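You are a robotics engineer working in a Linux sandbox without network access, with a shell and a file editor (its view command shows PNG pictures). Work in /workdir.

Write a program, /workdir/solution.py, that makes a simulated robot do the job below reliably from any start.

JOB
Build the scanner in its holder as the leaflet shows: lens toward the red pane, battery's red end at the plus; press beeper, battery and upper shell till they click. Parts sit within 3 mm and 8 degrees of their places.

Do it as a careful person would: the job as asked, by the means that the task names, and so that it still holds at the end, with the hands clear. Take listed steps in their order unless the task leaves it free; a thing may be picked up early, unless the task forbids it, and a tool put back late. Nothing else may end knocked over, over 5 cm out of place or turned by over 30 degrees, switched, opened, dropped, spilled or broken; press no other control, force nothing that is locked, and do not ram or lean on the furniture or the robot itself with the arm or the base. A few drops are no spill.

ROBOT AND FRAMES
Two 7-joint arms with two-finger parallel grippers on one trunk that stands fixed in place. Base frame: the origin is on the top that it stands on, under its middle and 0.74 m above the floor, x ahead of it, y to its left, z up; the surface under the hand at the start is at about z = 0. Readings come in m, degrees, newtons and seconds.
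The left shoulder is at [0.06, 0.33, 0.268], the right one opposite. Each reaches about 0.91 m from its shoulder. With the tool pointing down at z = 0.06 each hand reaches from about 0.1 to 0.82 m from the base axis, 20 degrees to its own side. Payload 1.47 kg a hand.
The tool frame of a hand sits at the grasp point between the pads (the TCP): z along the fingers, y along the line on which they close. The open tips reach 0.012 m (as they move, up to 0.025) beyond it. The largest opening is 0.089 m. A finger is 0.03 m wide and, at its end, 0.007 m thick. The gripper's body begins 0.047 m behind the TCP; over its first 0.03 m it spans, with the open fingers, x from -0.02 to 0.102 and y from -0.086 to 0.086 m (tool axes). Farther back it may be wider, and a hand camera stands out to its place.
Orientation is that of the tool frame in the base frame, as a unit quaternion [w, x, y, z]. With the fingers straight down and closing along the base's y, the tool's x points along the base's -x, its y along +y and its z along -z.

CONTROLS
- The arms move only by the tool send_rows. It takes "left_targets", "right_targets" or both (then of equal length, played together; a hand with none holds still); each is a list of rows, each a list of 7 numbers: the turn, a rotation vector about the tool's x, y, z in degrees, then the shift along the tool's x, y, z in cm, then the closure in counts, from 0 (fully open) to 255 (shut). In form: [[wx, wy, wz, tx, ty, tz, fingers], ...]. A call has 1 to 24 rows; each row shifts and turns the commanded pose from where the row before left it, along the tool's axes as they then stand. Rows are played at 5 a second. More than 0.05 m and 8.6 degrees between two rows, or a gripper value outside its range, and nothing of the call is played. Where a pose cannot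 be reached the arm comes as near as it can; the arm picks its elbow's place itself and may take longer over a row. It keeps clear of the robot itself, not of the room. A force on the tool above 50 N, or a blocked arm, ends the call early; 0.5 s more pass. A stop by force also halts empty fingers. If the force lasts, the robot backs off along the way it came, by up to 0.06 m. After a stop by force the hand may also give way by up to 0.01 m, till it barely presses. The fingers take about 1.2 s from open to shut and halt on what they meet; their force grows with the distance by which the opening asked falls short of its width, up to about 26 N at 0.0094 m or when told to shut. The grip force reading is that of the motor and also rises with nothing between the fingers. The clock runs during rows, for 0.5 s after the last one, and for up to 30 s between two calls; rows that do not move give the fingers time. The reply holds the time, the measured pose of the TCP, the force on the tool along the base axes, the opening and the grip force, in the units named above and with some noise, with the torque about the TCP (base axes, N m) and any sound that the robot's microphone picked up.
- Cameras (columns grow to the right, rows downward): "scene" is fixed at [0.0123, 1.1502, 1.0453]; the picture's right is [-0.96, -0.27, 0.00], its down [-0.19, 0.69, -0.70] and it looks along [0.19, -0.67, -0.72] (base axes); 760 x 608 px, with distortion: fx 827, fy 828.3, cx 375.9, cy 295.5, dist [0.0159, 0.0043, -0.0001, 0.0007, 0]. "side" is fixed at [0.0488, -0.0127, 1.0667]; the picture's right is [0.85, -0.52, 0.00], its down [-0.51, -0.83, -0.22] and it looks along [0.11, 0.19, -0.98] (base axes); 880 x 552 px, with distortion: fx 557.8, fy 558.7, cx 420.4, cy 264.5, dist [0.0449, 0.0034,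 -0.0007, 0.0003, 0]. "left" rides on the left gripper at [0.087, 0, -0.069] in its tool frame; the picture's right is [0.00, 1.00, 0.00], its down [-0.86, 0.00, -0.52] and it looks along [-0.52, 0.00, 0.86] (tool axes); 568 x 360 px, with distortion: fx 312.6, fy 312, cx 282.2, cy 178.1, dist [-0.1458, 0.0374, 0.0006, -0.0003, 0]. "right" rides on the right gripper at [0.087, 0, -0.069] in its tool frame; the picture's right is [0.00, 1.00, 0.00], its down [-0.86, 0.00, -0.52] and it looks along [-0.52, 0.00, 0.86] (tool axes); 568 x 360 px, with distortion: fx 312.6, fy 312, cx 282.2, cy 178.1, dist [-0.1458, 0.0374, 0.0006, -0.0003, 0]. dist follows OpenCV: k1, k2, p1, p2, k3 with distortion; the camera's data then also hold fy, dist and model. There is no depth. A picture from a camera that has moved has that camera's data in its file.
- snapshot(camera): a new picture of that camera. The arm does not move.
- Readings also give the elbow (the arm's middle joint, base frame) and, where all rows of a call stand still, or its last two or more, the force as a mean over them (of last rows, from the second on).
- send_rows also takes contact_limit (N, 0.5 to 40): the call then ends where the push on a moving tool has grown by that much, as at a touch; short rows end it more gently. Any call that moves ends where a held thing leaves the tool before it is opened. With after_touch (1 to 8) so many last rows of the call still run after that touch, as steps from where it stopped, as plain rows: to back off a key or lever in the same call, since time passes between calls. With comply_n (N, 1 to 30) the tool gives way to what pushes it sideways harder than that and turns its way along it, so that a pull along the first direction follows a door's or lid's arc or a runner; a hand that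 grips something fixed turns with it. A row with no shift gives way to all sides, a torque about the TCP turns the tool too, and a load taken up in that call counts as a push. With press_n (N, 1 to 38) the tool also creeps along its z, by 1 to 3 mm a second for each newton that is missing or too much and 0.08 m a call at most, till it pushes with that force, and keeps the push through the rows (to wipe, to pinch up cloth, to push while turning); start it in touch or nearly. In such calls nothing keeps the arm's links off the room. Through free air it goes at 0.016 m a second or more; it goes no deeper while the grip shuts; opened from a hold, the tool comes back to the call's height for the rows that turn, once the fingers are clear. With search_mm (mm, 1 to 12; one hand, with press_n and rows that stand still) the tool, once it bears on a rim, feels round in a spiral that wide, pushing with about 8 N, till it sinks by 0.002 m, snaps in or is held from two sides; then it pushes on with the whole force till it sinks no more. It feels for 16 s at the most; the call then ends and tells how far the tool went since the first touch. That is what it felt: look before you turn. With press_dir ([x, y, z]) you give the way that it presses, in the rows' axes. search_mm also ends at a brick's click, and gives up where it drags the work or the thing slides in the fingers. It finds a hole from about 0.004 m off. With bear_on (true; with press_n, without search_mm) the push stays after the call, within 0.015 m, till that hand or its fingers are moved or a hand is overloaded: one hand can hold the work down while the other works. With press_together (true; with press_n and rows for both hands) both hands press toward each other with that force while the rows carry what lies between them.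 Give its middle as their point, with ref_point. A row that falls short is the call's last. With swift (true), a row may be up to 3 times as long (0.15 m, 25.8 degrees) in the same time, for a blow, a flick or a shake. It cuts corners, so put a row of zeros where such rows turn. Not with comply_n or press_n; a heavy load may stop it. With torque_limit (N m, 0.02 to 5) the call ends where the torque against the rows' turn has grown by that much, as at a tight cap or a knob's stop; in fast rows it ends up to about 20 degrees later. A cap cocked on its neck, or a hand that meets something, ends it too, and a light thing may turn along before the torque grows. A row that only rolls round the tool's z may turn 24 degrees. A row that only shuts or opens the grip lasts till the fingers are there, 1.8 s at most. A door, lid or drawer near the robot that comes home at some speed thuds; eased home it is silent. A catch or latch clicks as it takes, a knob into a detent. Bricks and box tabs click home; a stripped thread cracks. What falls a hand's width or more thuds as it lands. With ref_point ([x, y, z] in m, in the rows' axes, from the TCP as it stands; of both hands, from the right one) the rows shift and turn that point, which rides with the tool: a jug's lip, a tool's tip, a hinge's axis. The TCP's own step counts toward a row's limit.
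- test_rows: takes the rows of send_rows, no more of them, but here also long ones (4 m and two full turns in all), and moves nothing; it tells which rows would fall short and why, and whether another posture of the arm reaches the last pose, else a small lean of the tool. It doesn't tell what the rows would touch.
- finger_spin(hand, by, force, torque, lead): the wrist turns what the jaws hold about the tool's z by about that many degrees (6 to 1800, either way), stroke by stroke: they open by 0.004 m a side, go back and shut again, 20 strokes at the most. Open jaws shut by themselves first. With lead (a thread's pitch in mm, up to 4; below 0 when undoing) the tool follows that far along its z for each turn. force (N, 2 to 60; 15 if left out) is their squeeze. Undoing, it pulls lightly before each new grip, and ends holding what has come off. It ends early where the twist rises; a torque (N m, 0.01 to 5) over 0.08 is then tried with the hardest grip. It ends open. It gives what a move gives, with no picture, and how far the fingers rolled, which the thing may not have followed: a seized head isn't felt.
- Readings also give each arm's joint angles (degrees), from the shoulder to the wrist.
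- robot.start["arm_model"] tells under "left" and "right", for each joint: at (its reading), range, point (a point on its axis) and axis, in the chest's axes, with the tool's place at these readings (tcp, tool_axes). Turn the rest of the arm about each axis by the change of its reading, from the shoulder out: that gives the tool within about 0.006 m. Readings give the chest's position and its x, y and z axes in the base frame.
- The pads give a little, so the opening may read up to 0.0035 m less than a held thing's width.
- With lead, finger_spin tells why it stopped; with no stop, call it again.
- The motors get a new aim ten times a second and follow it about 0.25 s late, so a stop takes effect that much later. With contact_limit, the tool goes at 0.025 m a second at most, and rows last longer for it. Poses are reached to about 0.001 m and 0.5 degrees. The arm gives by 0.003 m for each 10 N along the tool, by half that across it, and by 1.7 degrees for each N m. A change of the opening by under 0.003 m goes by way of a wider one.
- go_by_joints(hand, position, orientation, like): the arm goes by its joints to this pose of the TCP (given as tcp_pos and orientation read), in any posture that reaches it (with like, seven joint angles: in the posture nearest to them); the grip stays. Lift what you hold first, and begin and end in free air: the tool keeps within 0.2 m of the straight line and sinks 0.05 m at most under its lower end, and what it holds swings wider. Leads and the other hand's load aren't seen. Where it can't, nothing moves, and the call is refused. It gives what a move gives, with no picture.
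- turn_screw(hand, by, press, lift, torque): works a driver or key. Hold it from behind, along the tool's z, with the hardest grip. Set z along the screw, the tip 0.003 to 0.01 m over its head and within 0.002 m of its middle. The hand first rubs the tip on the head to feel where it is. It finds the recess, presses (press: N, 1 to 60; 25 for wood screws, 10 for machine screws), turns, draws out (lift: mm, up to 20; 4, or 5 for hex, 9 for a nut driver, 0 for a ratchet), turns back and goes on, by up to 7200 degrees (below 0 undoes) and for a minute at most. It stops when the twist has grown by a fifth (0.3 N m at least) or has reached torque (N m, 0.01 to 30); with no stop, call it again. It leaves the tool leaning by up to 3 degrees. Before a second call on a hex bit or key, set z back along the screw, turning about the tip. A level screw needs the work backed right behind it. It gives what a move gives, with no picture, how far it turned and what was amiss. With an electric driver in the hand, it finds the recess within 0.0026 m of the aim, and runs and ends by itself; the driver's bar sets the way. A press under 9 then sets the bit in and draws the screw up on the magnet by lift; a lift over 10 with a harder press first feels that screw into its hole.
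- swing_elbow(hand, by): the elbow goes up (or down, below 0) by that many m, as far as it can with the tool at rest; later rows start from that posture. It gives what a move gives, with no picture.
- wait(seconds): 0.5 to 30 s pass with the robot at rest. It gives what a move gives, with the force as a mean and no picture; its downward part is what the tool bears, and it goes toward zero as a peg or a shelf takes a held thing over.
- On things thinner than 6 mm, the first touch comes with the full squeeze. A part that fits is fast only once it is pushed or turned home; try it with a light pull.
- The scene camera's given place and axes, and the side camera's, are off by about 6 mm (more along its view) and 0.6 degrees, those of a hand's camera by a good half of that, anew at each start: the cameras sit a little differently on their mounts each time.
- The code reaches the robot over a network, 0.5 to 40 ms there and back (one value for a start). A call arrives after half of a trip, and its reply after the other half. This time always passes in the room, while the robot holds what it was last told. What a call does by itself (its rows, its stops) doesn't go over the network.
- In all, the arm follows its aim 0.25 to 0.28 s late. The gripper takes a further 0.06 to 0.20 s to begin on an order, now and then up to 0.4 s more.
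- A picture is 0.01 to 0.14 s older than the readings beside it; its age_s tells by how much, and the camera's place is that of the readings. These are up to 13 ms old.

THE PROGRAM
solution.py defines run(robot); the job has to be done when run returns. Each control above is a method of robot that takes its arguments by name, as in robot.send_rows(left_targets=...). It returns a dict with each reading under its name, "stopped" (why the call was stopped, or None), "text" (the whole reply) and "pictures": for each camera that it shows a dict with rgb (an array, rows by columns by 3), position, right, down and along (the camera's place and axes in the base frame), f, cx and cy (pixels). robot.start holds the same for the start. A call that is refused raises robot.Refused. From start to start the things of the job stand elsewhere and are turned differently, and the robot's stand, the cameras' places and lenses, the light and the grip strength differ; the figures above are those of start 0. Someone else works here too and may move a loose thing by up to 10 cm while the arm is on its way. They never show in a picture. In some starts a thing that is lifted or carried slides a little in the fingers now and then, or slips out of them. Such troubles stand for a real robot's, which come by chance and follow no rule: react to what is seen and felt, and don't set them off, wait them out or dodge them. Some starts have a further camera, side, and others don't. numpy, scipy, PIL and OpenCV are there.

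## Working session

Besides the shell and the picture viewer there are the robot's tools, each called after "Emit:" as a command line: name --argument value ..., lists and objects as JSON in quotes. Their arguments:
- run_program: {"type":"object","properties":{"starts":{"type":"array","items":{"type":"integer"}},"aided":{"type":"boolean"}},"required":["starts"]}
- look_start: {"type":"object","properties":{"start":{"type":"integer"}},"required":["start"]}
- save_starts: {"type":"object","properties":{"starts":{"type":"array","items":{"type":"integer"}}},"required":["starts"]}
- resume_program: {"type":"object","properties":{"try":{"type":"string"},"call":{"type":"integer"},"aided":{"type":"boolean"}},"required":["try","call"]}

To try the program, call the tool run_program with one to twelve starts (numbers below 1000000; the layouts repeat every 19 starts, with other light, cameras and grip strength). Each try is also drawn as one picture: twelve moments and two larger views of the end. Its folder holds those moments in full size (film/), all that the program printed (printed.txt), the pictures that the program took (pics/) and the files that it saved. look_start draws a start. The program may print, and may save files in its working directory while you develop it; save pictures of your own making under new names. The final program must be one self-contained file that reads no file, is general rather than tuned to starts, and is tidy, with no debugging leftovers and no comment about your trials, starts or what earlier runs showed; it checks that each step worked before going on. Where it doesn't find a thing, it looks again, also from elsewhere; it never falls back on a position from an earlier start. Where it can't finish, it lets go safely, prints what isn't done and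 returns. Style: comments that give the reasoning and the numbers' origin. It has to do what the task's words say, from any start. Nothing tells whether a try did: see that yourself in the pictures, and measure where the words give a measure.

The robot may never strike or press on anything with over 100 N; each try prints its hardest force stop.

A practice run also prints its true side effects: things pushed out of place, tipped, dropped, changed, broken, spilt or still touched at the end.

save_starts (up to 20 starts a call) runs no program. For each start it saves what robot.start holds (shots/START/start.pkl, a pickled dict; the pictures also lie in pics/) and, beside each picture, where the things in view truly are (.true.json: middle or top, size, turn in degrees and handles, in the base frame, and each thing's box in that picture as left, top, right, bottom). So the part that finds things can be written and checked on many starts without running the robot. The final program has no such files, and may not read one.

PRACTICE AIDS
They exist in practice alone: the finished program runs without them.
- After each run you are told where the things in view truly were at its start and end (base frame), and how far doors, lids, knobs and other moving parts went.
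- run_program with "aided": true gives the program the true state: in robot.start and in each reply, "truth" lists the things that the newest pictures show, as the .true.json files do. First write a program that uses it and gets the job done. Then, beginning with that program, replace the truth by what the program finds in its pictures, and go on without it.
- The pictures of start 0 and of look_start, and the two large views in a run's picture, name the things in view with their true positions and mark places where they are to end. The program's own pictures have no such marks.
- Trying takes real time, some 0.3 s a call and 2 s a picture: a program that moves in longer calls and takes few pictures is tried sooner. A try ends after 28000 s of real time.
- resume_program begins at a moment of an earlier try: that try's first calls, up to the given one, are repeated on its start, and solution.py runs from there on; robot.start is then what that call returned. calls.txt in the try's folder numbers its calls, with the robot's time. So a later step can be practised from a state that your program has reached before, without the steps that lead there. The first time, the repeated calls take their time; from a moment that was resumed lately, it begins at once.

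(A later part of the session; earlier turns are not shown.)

View /tmp/a.png

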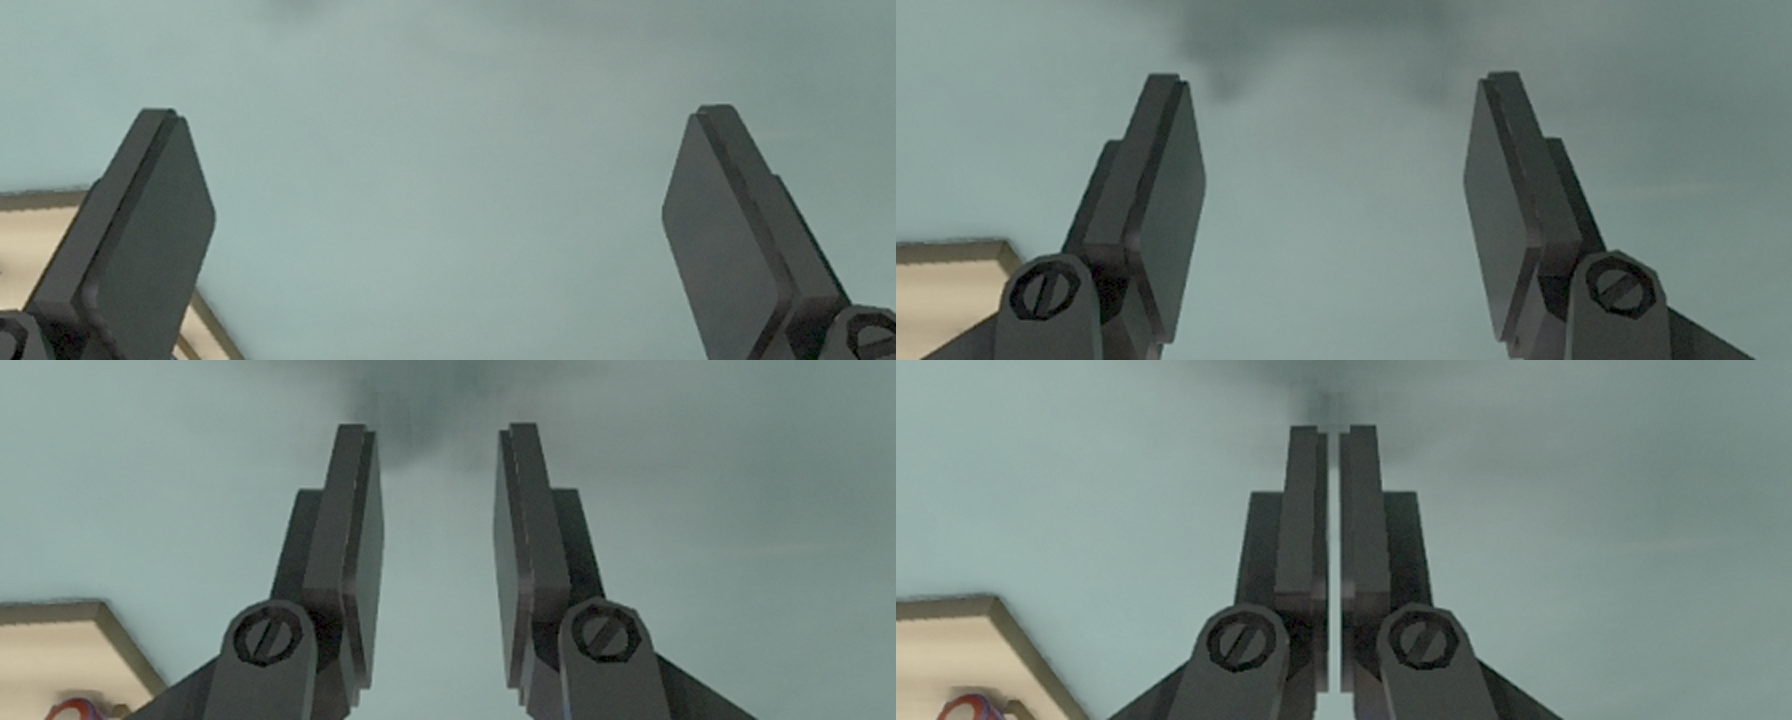

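```bash
cd /workdir; ls; ls dev runs; wc -l dev/*.py; cat dev/hdr.py dev/kin0.py
```

```text
dev
gam.py
mont.py
pics
runs
shots
solution.py
start0
tr.py
dev:
arm0.py
ba2.py
core.py
e1.py
e2.py
e3.py
e4.py
h1.pk
h2.pk
hdr.py
k003L.npy
kin.py
kin0.py
m1.py
m2.py
m3.py
m4.py
m5.py
m6.py
m7.py
m8.py
m9.py
meas.py
mv.py
r003.pk
vis0.py
xlib.py

runs:
002_start0
003_start1
004_start17
005_start17
   94 dev/arm0.py
   39 dev/ba2.py
  372 dev/core.py
    9 dev/e1.py
   24 dev/e2.py
   27 dev/e3.py
   38 dev/e4.py
    3 dev/hdr.py
  101 dev/kin.py
   98 dev/kin0.py
   13 dev/m1.py
   23 dev/m2.py
   11 dev/m3.py
   24 dev/m4.py
    8 dev/m5.py
   23 dev/m6.py
   14 dev/m7.py
   15 dev/m8.py
   25 dev/m9.py
  105 dev/meas.py
   77 dev/mv.py
  271 dev/vis0.py
   75 dev/xlib.py
 1489 total
import numpy as np
import cv2
from scipy.spatial.transform import Rotation
def unit(v):
    v = np.asarray(v, float)
    return v / np.maximum(np.linalg.norm(v, axis=-1, keepdims=True), 1e-12)


def spin(axis, angle):
    """Rotation matrices about an axis (angle in degrees; both may be stacks)."""
    vec = np.asarray(axis, float) * np.radians(angle)[..., None]
    return Rotation.from_rotvec(vec.reshape(-1, 3)).as_matrix().reshape(vec.shape[:-1] + (3, 3))


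def apply(R, v):
    return np.einsum("...ij,...j->...i", R, v)


def dot(a, b):
    return (a * b).sum(-1)


def wrap(angle, period=360.0):
    return (angle + period / 2) % period - period / 2


def angle_about(axis, a, b):
    """The turn about an axis, in degrees, that takes a to b."""
    return np.degrees(np.arctan2(dot(axis, np.cross(a, b)), dot(a, b) - dot(a, axis) * dot(b, axis)))


class Kinematics:
    """Forward and inverse kinematics of one arm, from the robot's own arm model."""

    def __init__(self, model, chest, chest_axes):
        frame = np.array(chest_axes, float).T
        self.at = np.array(model["at"], float)
        self.low, self.high = np.array(model["range"], float).T
        self.points = np.array(model["point"], float) @ frame.T + chest
        self.axes = unit(np.array(model["axis"], float) @ frame.T)
        self.tcp = frame @ np.array(model["tcp"], float) + chest
        self.tool = Rotation.from_matrix(frame @ np.array(model["tool_axes"], float).T).as_matrix()
        self.shoulder = self.points[0]

    def links(self, q):
        """The motion (R, t) of each link away from the model's posture, for a stack of postures."""
        turns = spin(self.axes, np.asarray(q, float) - self.at)
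        R, t, out = np.eye(3), np.zeros(3), []
        for j in range(7):
            turn = turns[..., j, :, :]
            t = t + apply(R, self.points[j] - apply(turn, self.points[j]))
            R = R @ turn
            out.append((R, t))
        return out

    def forward(self, q):
        R, t = self.links(q)[6]
        return apply(R, self.tcp) + t, R @ self.tool

    def inverse(self, p, R, step=5.0):
        """Postures within the joint ranges that reach a pose, one family member per step of joint 7.

        With joint 7 given, the wrist's middle is known. Its distance from the shoulder gives the
        elbow's angle, and the elbow's swing follows from axes 5 and 6 being square to each other.
        """
        a, S, E, W0 = self.axes, self.shoulder, self.points[3], self.points[4]
        q7 = np.arange(self.low[6], self.high[6] + 1e-6, step)
        back = spin(a[6], self.at[6] - q7)
        G = R @ self.tool.T @ back
        W = p + apply(R @ self.tool.T, apply(back, W0 - self.points[6]) + self.points[6] - self.tcp)
        upper, fore = S - E, W0 - E
        lu, lf = np.linalg.norm(upper), np.linalg.norm(fore)
        cosine = (lu ** 2 + lf ** 2 - dot(W - S, W - S)) / (2 * lu * lf)
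        now = angle_about(a[3], upper, fore)
        d4 = np.sign(now) * np.degrees(np.arccos(np.clip(cosine, -1, 1))) - now
        R4 = spin(a[3], d4)
        u, v = unit(apply(R4, fore) - upper), unit(W - S)
        n = unit(np.cross(u, v))
        R0 = spin(n, angle_about(n, u, v))
        f, a6 = apply(R0 @ R4, a[4]), apply(G, a[5])
        C = dot(f, v) * dot(a6, v)
        A, B = dot(f, a6) - C, dot(np.cross(v, f), a6)
        ratio = -C / np.maximum(np.hypot(A, B), 1e-9)
        valid = (abs(cosine) < 1) & (abs(ratio) < 1)
        found = []
        for swing in (1, -1):
            R3 = spin(v, np.degrees(np.arctan2(B, A) + swing * np.arccos(np.clip(ratio, -1, 1)))) @ R0
            rest = np.swapaxes(R3 @ R4, 1, 2) @ G
            d5 = angle_about(a[4], a[5], apply(rest, a[5]))
            d6 = angle_about(a[5], a[4], apply(spin(a[4], -d5) @ rest, a[4]))
            a3 = apply(R3, a[2])
            for sign in (1, -1):
                d2 = sign * np.degrees(np.arccos(np.clip(dot(a[0], a3), -1, 1))) - self.at[1]
                R2 = spin(a[1], d2)
                d1 = angle_about(a[0], apply(R2, a[2]), a3)
                d3 = angle_about(a[2], a[1], apply(np.swapaxes(spin(a[0], d1) @ R2, 1, 2) @ R3, a[1]))
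                q = self.at + np.stack([d1, d2, d3, d4, d5, d6, q7 - self.at[6]], 1)
                middle = (self.low + self.high) / 2
                q = middle + wrap(q - middle)
                found.append(q[valid & np.all((q >= self.low) & (q <= self.high), 1)])
        return np.vstack(found)
```

```bash
cd /workdir; cat dev/vis0.py dev/arm0.py
```

```text
MM = 1e-3
UP = np.array([0.0, 0.0, 1.0])


def turn_z(angle):
    return spin(UP, np.asarray(angle, float))


class Pose:
    """A rigid placement: rotation R and translation t."""

    def __init__(self, R=np.eye(3), t=(0, 0, 0)):
        self.R, self.t = np.array(R, float), np.array(t, float)

    @staticmethod
    def flat(x, y, z=0.0, yaw=0.0):
        return Pose(turn_z(yaw), (x, y, z))

    def __mul__(self, other):
        return Pose(self.R @ other.R, self.R @ other.t + self.t)

    def __call__(self, points):
        return np.asarray(points, float) @ self.R.T + self.t

    def inv(self):
        return Pose(self.R.T, -self.R.T @ self.t)

    def shifted(self, by):
        return Pose(self.R, self.t + by)

    @property
    def yaw(self):
        return float(np.degrees(np.arctan2(self.R[1, 0] - self.R[0, 1], self.R[0, 0] + self.R[1, 1])))

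    @property
    def tilt(self):
        return float(np.degrees(np.arccos(np.clip(self.R[2, 2], -1, 1))))

    def gap(self, other):
        """Distance (m) and angle (degrees) to another pose."""
        return (float(np.linalg.norm(self.t - other.t)),
                float(np.degrees(Rotation.from_matrix(self.R.T @ other.R).magnitude())))


def at(x, y, z=0.0, yaw=0.0):
    """A placement given in mm and degrees."""
    return Pose.flat(x * MM, y * MM, z * MM, yaw)


def rect(x0, x1, y0, y1):
    return np.array([(x0, y0), (x1, y0), (x1, y1), (x0, y1)], float)


def circle(x, y, radius, sides=24, start=0.0):
    a = np.radians(start + np.arange(sides) * 360.0 / sides)
    return np.c_[x + radius * np.cos(a), y + radius * np.sin(a)]


def inside(points, polygon):
    """Which of the 2D points lie inside the polygon."""
    a, b = polygon, np.roll(polygon, -1, 0)
    x, y = points[:, None, 0], points[:, None, 1]
    slope = (b[:, 0] - a[:, 0]) / np.where(a[:, 1] == b[:, 1], 1, b[:, 1] - a[:, 1])
    return (((a[:, 1] > y) != (b[:, 1] > y)) & (x < a[:, 0] + (y - a[:, 1]) * slope)).sum(1) % 2 == 1


class Prism:
    """An outline (mm) drawn out from z0 to z1; with z0 == z1 it is a flat mark.

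    edges says which edges show in pictures: t(op), b(ottom), u(pright).
    """

    def __init__(self, outline, z0, z1, colour=None, edges="tbu", place=Pose(), side=None):
        v = np.array(outline, float) * MM
        if np.sum(v[:, 0] * np.roll(v[:, 1], -1) - v[:, 1] * np.roll(v[:, 0], -1)) < 0:
            v = v[::-1]
        self.v, self.z0, self.z1, self.place, self.edges = v, z0 * MM, z1 * MM, place, edges
        self.colour, self.side = colour, side or colour
        self.e = np.roll(v, -1, 0) - v

    def edge_list(self):
        """(from, to, one face's normal, the other's, whether it shows only as a silhouette)."""
        n = unit(np.c_[self.e[:, 1], -self.e[:, 0], np.zeros(len(self.v))])
        flat = self.z0 == self.z1
        for i, (a, e) in enumerate(zip(self.v, self.e)):
            if "t" in self.edges:
                yield np.r_[a, self.z1], np.r_[a + e, self.z1], UP, UP if flat else n[i], False
            if "b" in self.edges and not flat:
                yield np.r_[a, self.z0], np.r_[a + e, self.z0], -UP, n[i], False
            if "u" in self.edges and not flat:
                yield np.r_[a, self.z0], np.r_[a, self.z1], n[i - 1], n[i], n[i - 1] @ n[i] > 0.6

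    def hides(self, points, eye):
        """Which of the points (thing's frame) this prism hides from the eye."""
        back = self.place.inv()
        p, d = back(points), back(eye) - back(points)
        w = self.v[None] - p[:, None, :2]
        det = d[:, None, 0] * self.e[:, 1] - d[:, None, 1] * self.e[:, 0]
        det = np.where(det == 0, 1e-15, det)
        t = (w[..., 0] * self.e[:, 1] - w[..., 1] * self.e[:, 0]) / det
        s = (w[..., 0] * d[:, None, 1] - w[..., 1] * d[:, None, 0]) / det
        z = p[:, None, 2] + t * d[:, None, 2]
        hit = ((t > 0) & (t < 1) & (s >= 0) & (s <= 1) & (z >= self.z0) & (z <= self.z1)).any(1)
        for level in (self.z0, self.z1):
            t = (level - p[:, 2]) / np.where(d[:, 2] == 0, 1e-15, d[:, 2])
            hit |= (t > 0) & (t < 1) & inside(p[:, :2] + t[:, None] * d[:, :2], self.v)
        return hit


class Shape:
    """A thing made of prisms, with points sampled along its edges."""

    def __init__(self, prisms, spacing=1.2):
        self.prisms = prisms
        self.solids = [p for p in prisms if p.z1 > p.z0]
        rows = []
        for k, prism in enumerate(prisms):
            R = prism.place.R
            for j, (a, b, n1, n2, smooth) in enumerate(prism.edge_list()):
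                length = np.linalg.norm(b - a)
                count = max(1, round(length / (spacing * MM)))
                for s in (np.arange(count) + 0.5) / count:
                    rows.append(np.r_[prism.place(a + s * (b - a)), R @ (b - a) / length, R @ n1, R @ n2,
                                      smooth, k, j])
        rows = np.array(rows).reshape(-1, 15)
        self.points, self.along, self.n1, self.n2 = (rows[:, i:i + 3] for i in (0, 3, 6, 9))
        self.smooth, self.ids = rows[:, 12] > 0, rows[:, 13:].astype(int)

    def hides(self, points, eye):
        hit = np.zeros(len(points), bool)
        for solid in self.solids:
            hit[~hit] = solid.hides(points[~hit], eye)
        return hit

    def visible(self, pose, view, others=()):
        """Indices of the edge points that the view shows, with others (shape, pose) in the way."""
        eye = pose.inv()(view.pose.t)
        f1, f2 = dot(eye - self.points, self.n1) > 0, dot(eye - self.points, self.n2) > 0
        keep = np.flatnonzero(np.where(self.smooth, f1 != f2, f1 | f2))
        keep = keep[view.shows(pose(self.points[keep]))]
        lifted = self.points[keep] + 0.05 * MM * (self.n1[keep] + self.n2[keep])
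        hidden = self.hides(lifted, eye)
        for shape, place in others:
            back = place.inv()
            hidden |= shape.hides(back(pose(lifted)), back(view.pose.t))
        return keep[~hidden]


class Mount:
    """The correction of a hand camera's given place and axes, in the camera's own frame."""

    def __init__(self):
        self.fix = Pose()


class View:
    """One picture, with its camera's geometry."""

    def __init__(self, picture, mount):
        self.rgb, self.mount = np.asarray(picture["rgb"]), mount
        axes = np.array([picture["right"], picture["down"], picture["along"]], float).T
        self.given = Pose(Rotation.from_matrix(axes).as_matrix(), picture["position"])
        self.focal = np.array([picture["f"], picture.get("fy", picture["f"])], float)
        self.centre = np.array([picture["cx"], picture["cy"]], float)
        self.dist = np.array(picture.get("dist", np.zeros(5)), float)
        self.free = np.ones(self.rgb.shape[:2], bool)
        self.image = cv2.GaussianBlur(self.rgb.astype(np.float32), (0, 0), 0.6)

    @property
    def pose(self):
        return self.given * self.mount.fix

    def project(self, points):
        q = self.pose.inv()(points)
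        depth = np.maximum(q[..., 2], 1e-3)
        x, y = np.clip(q[..., 0] / depth, -2, 2), np.clip(q[..., 1] / depth, -2, 2)
        k1, k2, p1, p2, k3 = self.dist
        r = x * x + y * y
        g = 1 + r * (k1 + r * (k2 + r * k3))
        return self.centre + self.focal * np.stack([x * g + 2 * p1 * x * y + p2 * (r + 2 * x * x),
                                                    y * g + p1 * (r + 2 * y * y) + 2 * p2 * x * y], -1)

    def rays(self, pixels):
        matrix = np.array([[self.focal[0], 0, self.centre[0]], [0, self.focal[1], self.centre[1]], [0, 0, 1]])
        xy = cv2.undistortPointsIter(np.array(pixels, float).reshape(-1, 1, 2), matrix, self.dist, None, None,
                                     (cv2.TERM_CRITERIA_COUNT, 20, 0))[:, 0]
        return np.c_[xy, np.ones(len(xy))] @ self.pose.R.T

    def on_level(self, pixels, z):
        d, eye = self.rays(pixels), self.pose.t
        return eye + d * ((z - eye[2]) / np.minimum(d[:, 2], -1e-6))[:, None]

    def shows(self, points, border=4):
        u, v = np.moveaxis(np.round(self.project(points)).astype(int), -1, 0)
        h, w = self.free.shape
        ok = (u >= border) & (u < w - border) & (v >= border) & (v < h - border)
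        return ok & self.free[np.clip(v, 0, h - 1), np.clip(u, 0, w - 1)]

    def edge_lines(self, points, along):
        """Where edge points fall in the picture, and the unit normals of their edges there."""
        uv = self.project(points)
        tangent = unit(self.project(points + 0.2 * MM * along) - uv)
        return uv, np.c_[-tangent[:, 1], tangent[:, 0]]

    def find_edges(self, uv, normal, reach):
        """Along each normal, the offset (px) of the best colour step within reach, and its contrast."""
        steps = np.arange(-np.ceil(reach) - 1.5, np.ceil(reach) + 1.6, 0.5)
        profile = 0
        for side in (-1, 0, 1):
            where = (uv + side * normal[:, ::-1] * (1, -1))[:, None] + steps[:, None] * normal[:, None]
            profile = profile + cv2.remap(self.image, where.astype(np.float32), None, cv2.INTER_CUBIC,
                                          borderMode=cv2.BORDER_REPLICATE) / 3
        slope = np.linalg.norm(profile[:, 2:] - profile[:, :-2], axis=2)
        left, mid, right = slope[:, :-2], slope[:, 1:-1], slope[:, 2:]
        offsets = steps[2:-2]
        merit = np.where((mid >= left) & (mid > right), mid * np.exp(-(offsets / reach) ** 2), 0)
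        rows, best = np.arange(len(uv)), merit.argmax(1)
        a, b, c = left[rows, best], mid[rows, best], right[rows, best]
        offset = offsets[best] + 0.25 * np.clip((a - c) / np.minimum(a - 2 * b + c, -1e-6), -1, 1)
        # Steps count against the local brightness, since the black shells have faint edges.
        contrast = b / (profile[rows, best + 2].mean(1) + 25) * (merit[rows, best] > 0)
        return offset, contrast


FLAT = (20, 20, 1e-3, 1e-3, 1e-3, 20)
FULL_CONTRAST = 0.12


def refine(shape, pose, views, loose=FLAT, reaches=(4, 2.5, 1.5, 1.5), others=(), calibrate=False):
    """Fit a shape's edges to the views; returns the pose and the share of its edges that fit.

    loose: how far the pose may be off (mm along, degrees about the base's axes). With calibrate
    the camera's mount is fitted too.
    """
    start, mount = pose, views[0].mount
    prior = np.r_[np.array(loose[:3]) * MM, np.radians(loose[3:])]
    prior = np.r_[prior, np.r_[5 * MM, 5 * MM, 8 * MM, np.radians([0.6] * 3)] if calibrate else [1e-9] * 6]
    share = 0.0
    for reach in reaches:
        found = []
        for view in views:
            keep = shape.visible(pose, view, others)
            if len(keep):
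                uv, normal = view.edge_lines(pose(shape.points[keep]), shape.along[keep] @ pose.R.T)
                offset, contrast = view.find_edges(uv, normal, reach)
                found.append((view, shape.points[keep], uv + offset[:, None] * normal, normal,
                              np.clip(contrast / FULL_CONTRAST, 0, 1)))
        if not found:
            return pose, 0.0
        for _ in range(3):
            J, miss, weight = [], [], []
            for view, local, target, normal, strength in found:
                P, cam = pose(local), view.pose
                uv = view.project(P)
                g = np.stack([dot(view.project(P + 1e-5 * e) - uv, normal) / 1e-5 for e in np.eye(3)], 1)
                J.append(np.c_[g, np.cross(P - pose.t, g), -g @ cam.R, -np.cross(P - cam.t, g) @ cam.R])
                miss.append(dot(target - uv, normal))
                weight.append(strength ** 2)
            J, miss, weight = np.vstack(J), np.concatenate(miss), np.concatenate(weight)
            share = float(np.mean(np.sqrt(weight) * np.exp(-(miss / 1.2) ** 2)))
            weight = weight / (1 + (miss / (0.35 * reach)) ** 2)
            off = np.r_[pose.t - start.t, Rotation.from_matrix(pose.R @ start.R.T).as_rotvec(),
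                        mount.fix.t, Rotation.from_matrix(mount.fix.R).as_rotvec()]
            off[6:] *= calibrate
            A = J * prior
            step = prior * np.linalg.solve(A.T @ (A * weight[:, None]) + np.eye(12),
                                           A.T @ (weight * miss) - off / prior)
            pose = Pose(Rotation.from_rotvec(step[3:6]).as_matrix() @ pose.R, pose.t + step[:3])
            if calibrate:
                mount.fix = mount.fix * Pose(Rotation.from_rotvec(step[9:]).as_matrix(), step[6:9])
    return pose, share
# ---------------------------------------------------------------------------------------------
# The arms

FINGERS_DOWN = np.diag([-1.0, 1.0, -1.0])
OPEN = 0.0885
# Balls that wrap the gripper: x, y, z in the tool frame and radius. They stand for the housing,
# the camera on its bracket and the box opposite it.
HAND_BALLS = np.array([(0, 0, -0.20, 0.042), (0, 0, -0.155, 0.042), (0, 0.02, -0.11, 0.04),
                       (0, -0.02, -0.11, 0.04), (0, 0.03, -0.07, 0.026), (0, -0.03, -0.07, 0.026),
                       (0.09, 0, -0.078, 0.024), (0.058, 0, -0.11, 0.02), (-0.052, 0, -0.11, 0.028)])


def hand_pose(position, heading, lean=0.0):
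    """Fingers down with the camera's side toward heading; lean swings the camera up and over."""
    return Pose(turn_z(heading - 180) @ spin([0, 1, 0], np.asarray(lean, float)) @ FINGERS_DOWN, position)


class Arm:
    def __init__(self, cell, name):
        start = cell.reading
        self.cell, self.name, self.mount = cell, name, Mount()
        self.kin = Kinematics(start["arm_model"][name], np.array(start["chest position"]), start["chest axes"])
        self.closure = 0
        kin = self.kin
        S, E, W, a = kin.shoulder, kin.points[3], kin.points[4], kin.axes
        upper, fore = unit(kin.points[2] - S), a[4] * np.sign(a[4] @ (E - W))
        # (link, middle, radius) of the balls that wrap the arm, sized from the pictures.
        self.balls = [(0, S - UP * d, 0.05) for d in (0.07, 0.12, 0.17, 0.22)]
        self.balls += [(0, S + a[1] * d, 0.055) for d in (-0.045, 0.045)]
        self.balls += [(1, S + upper * d, 0.05) for d in (0.08, 0.15, 0.22)]
        self.balls += [(2, E + a[3] * d, 0.055) for d in (-0.04, 0.04)]
        self.balls += [(4, W + fore * d, 0.05) for d in (0.28, 0.21, 0.14, 0.07)]
        self.balls += [(5, W + a[5] * d, 0.045) for d in (-0.025, 0.025)]
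        self.balls += [(6, kin.tcp - kin.tool[:, 2] * 0.25, 0.045)]

    def read(self, what):
        return self.cell.reading[f"{self.name}_{what}"]

    @property
    def q(self):
        return np.array(self.read("joint angles"), float)

    @property
    def pose(self):
        w, x, y, z = self.read("orientation")
        return Pose(Rotation.from_quat([x, y, z, w]).as_matrix(), self.read("tcp_pos"))

    @property
    def width(self):
        return self.read("width")

    def body(self, q, width=OPEN):
        """Middles and radii of the balls round arm, hand and (the last four) fingers."""
        links = self.kin.links(q)
        arm = [apply(links[k][0], c) + links[k][1] for k, c, _ in self.balls]
        fingers = [(0, s * (width / 2 + out), z, r) for out, z, r in ((0.017, -0.045, 0.024), (0.003, 0.0, 0.017))
                   for s in (1, -1)]
        hand = np.vstack([HAND_BALLS, fingers])
        R, t = links[6]
        tool = [apply(R, self.kin.tool @ c + self.kin.tcp) + t for c in hand[:, :3]]
        return np.stack(arm + tool, -2), np.r_[[r for _, _, r in self.balls], hand[:, 3]]

    def clearance(self, q, width=OPEN):
        """The least gap (m) to the room, the stand, the other arm and itself, for a stack of postures."""
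        c, r = self.body(q, width)
        other = self.cell.other(self)
        oc, orad = other.body(other.q, other.width)
        oc, orad = np.vstack([oc, STAND_BALLS[:, :3]]), np.r_[orad, STAND_BALLS[:, 3]]
        moving, wrist = slice(6, None), slice(15, None)
        gaps = [np.linalg.norm(c[:, moving, None] - oc, axis=-1) - r[moving, None] - orad,
                np.linalg.norm(c[:, wrist, None] - c[:, None, :8], axis=-1) - r[wrist, None] - r[:8],
                np.linalg.norm(c[:, 18:, None] - c[:, None, 11:13], axis=-1) - r[18:, None] - r[11:13],
                c[:, 6:-4, 2] - r[6:-4] - 0.02,
                self.cell.room_distance(c[:, moving]) - r[moving]]
        return np.min([g.reshape(len(c), -1).min(1) for g in gaps], 0)

    def strain(self, q):
        """How poor a posture is for straight moves: near a joint's end, or near a singular one."""
        spare = np.minimum(q - self.kin.low, self.kin.high - q)
        cost = (np.clip(1 - spare / (30, 30, 30, 14, 20, 20, 30), 0, 1) ** 2).sum(1) * 6
        cost += 6 * np.clip(1 - abs(q[:, 5]) / 28, 0, 1) ** 2 + 3 * np.clip(1 - q[:, 3] / 45, 0, 1) ** 2
        # A swung elbow and a flipped wrist (joint 6 below zero) are kept for places that need them.
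        return cost + (q[:, 2] / 70) ** 2 + 1.0 * (q[:, 5] < 0)

    def postures(self, pose, width=OPEN, gap=0.004):
        """The clear postures for a pose with their costs, best first."""
        q = self.kin.inverse(pose.t, pose.R)
        q = q[abs(q[:, 2]) < 120]
        if not len(q):
            return q, np.zeros(0)
        room = self.clearance(q, width)
        cost = self.strain(q) + 2 * np.clip(1 - room / 0.03, 0, 1) ** 2
        order = [i for i in np.argsort(cost) if room[i] > gap]
        return q[order], cost[order]
```

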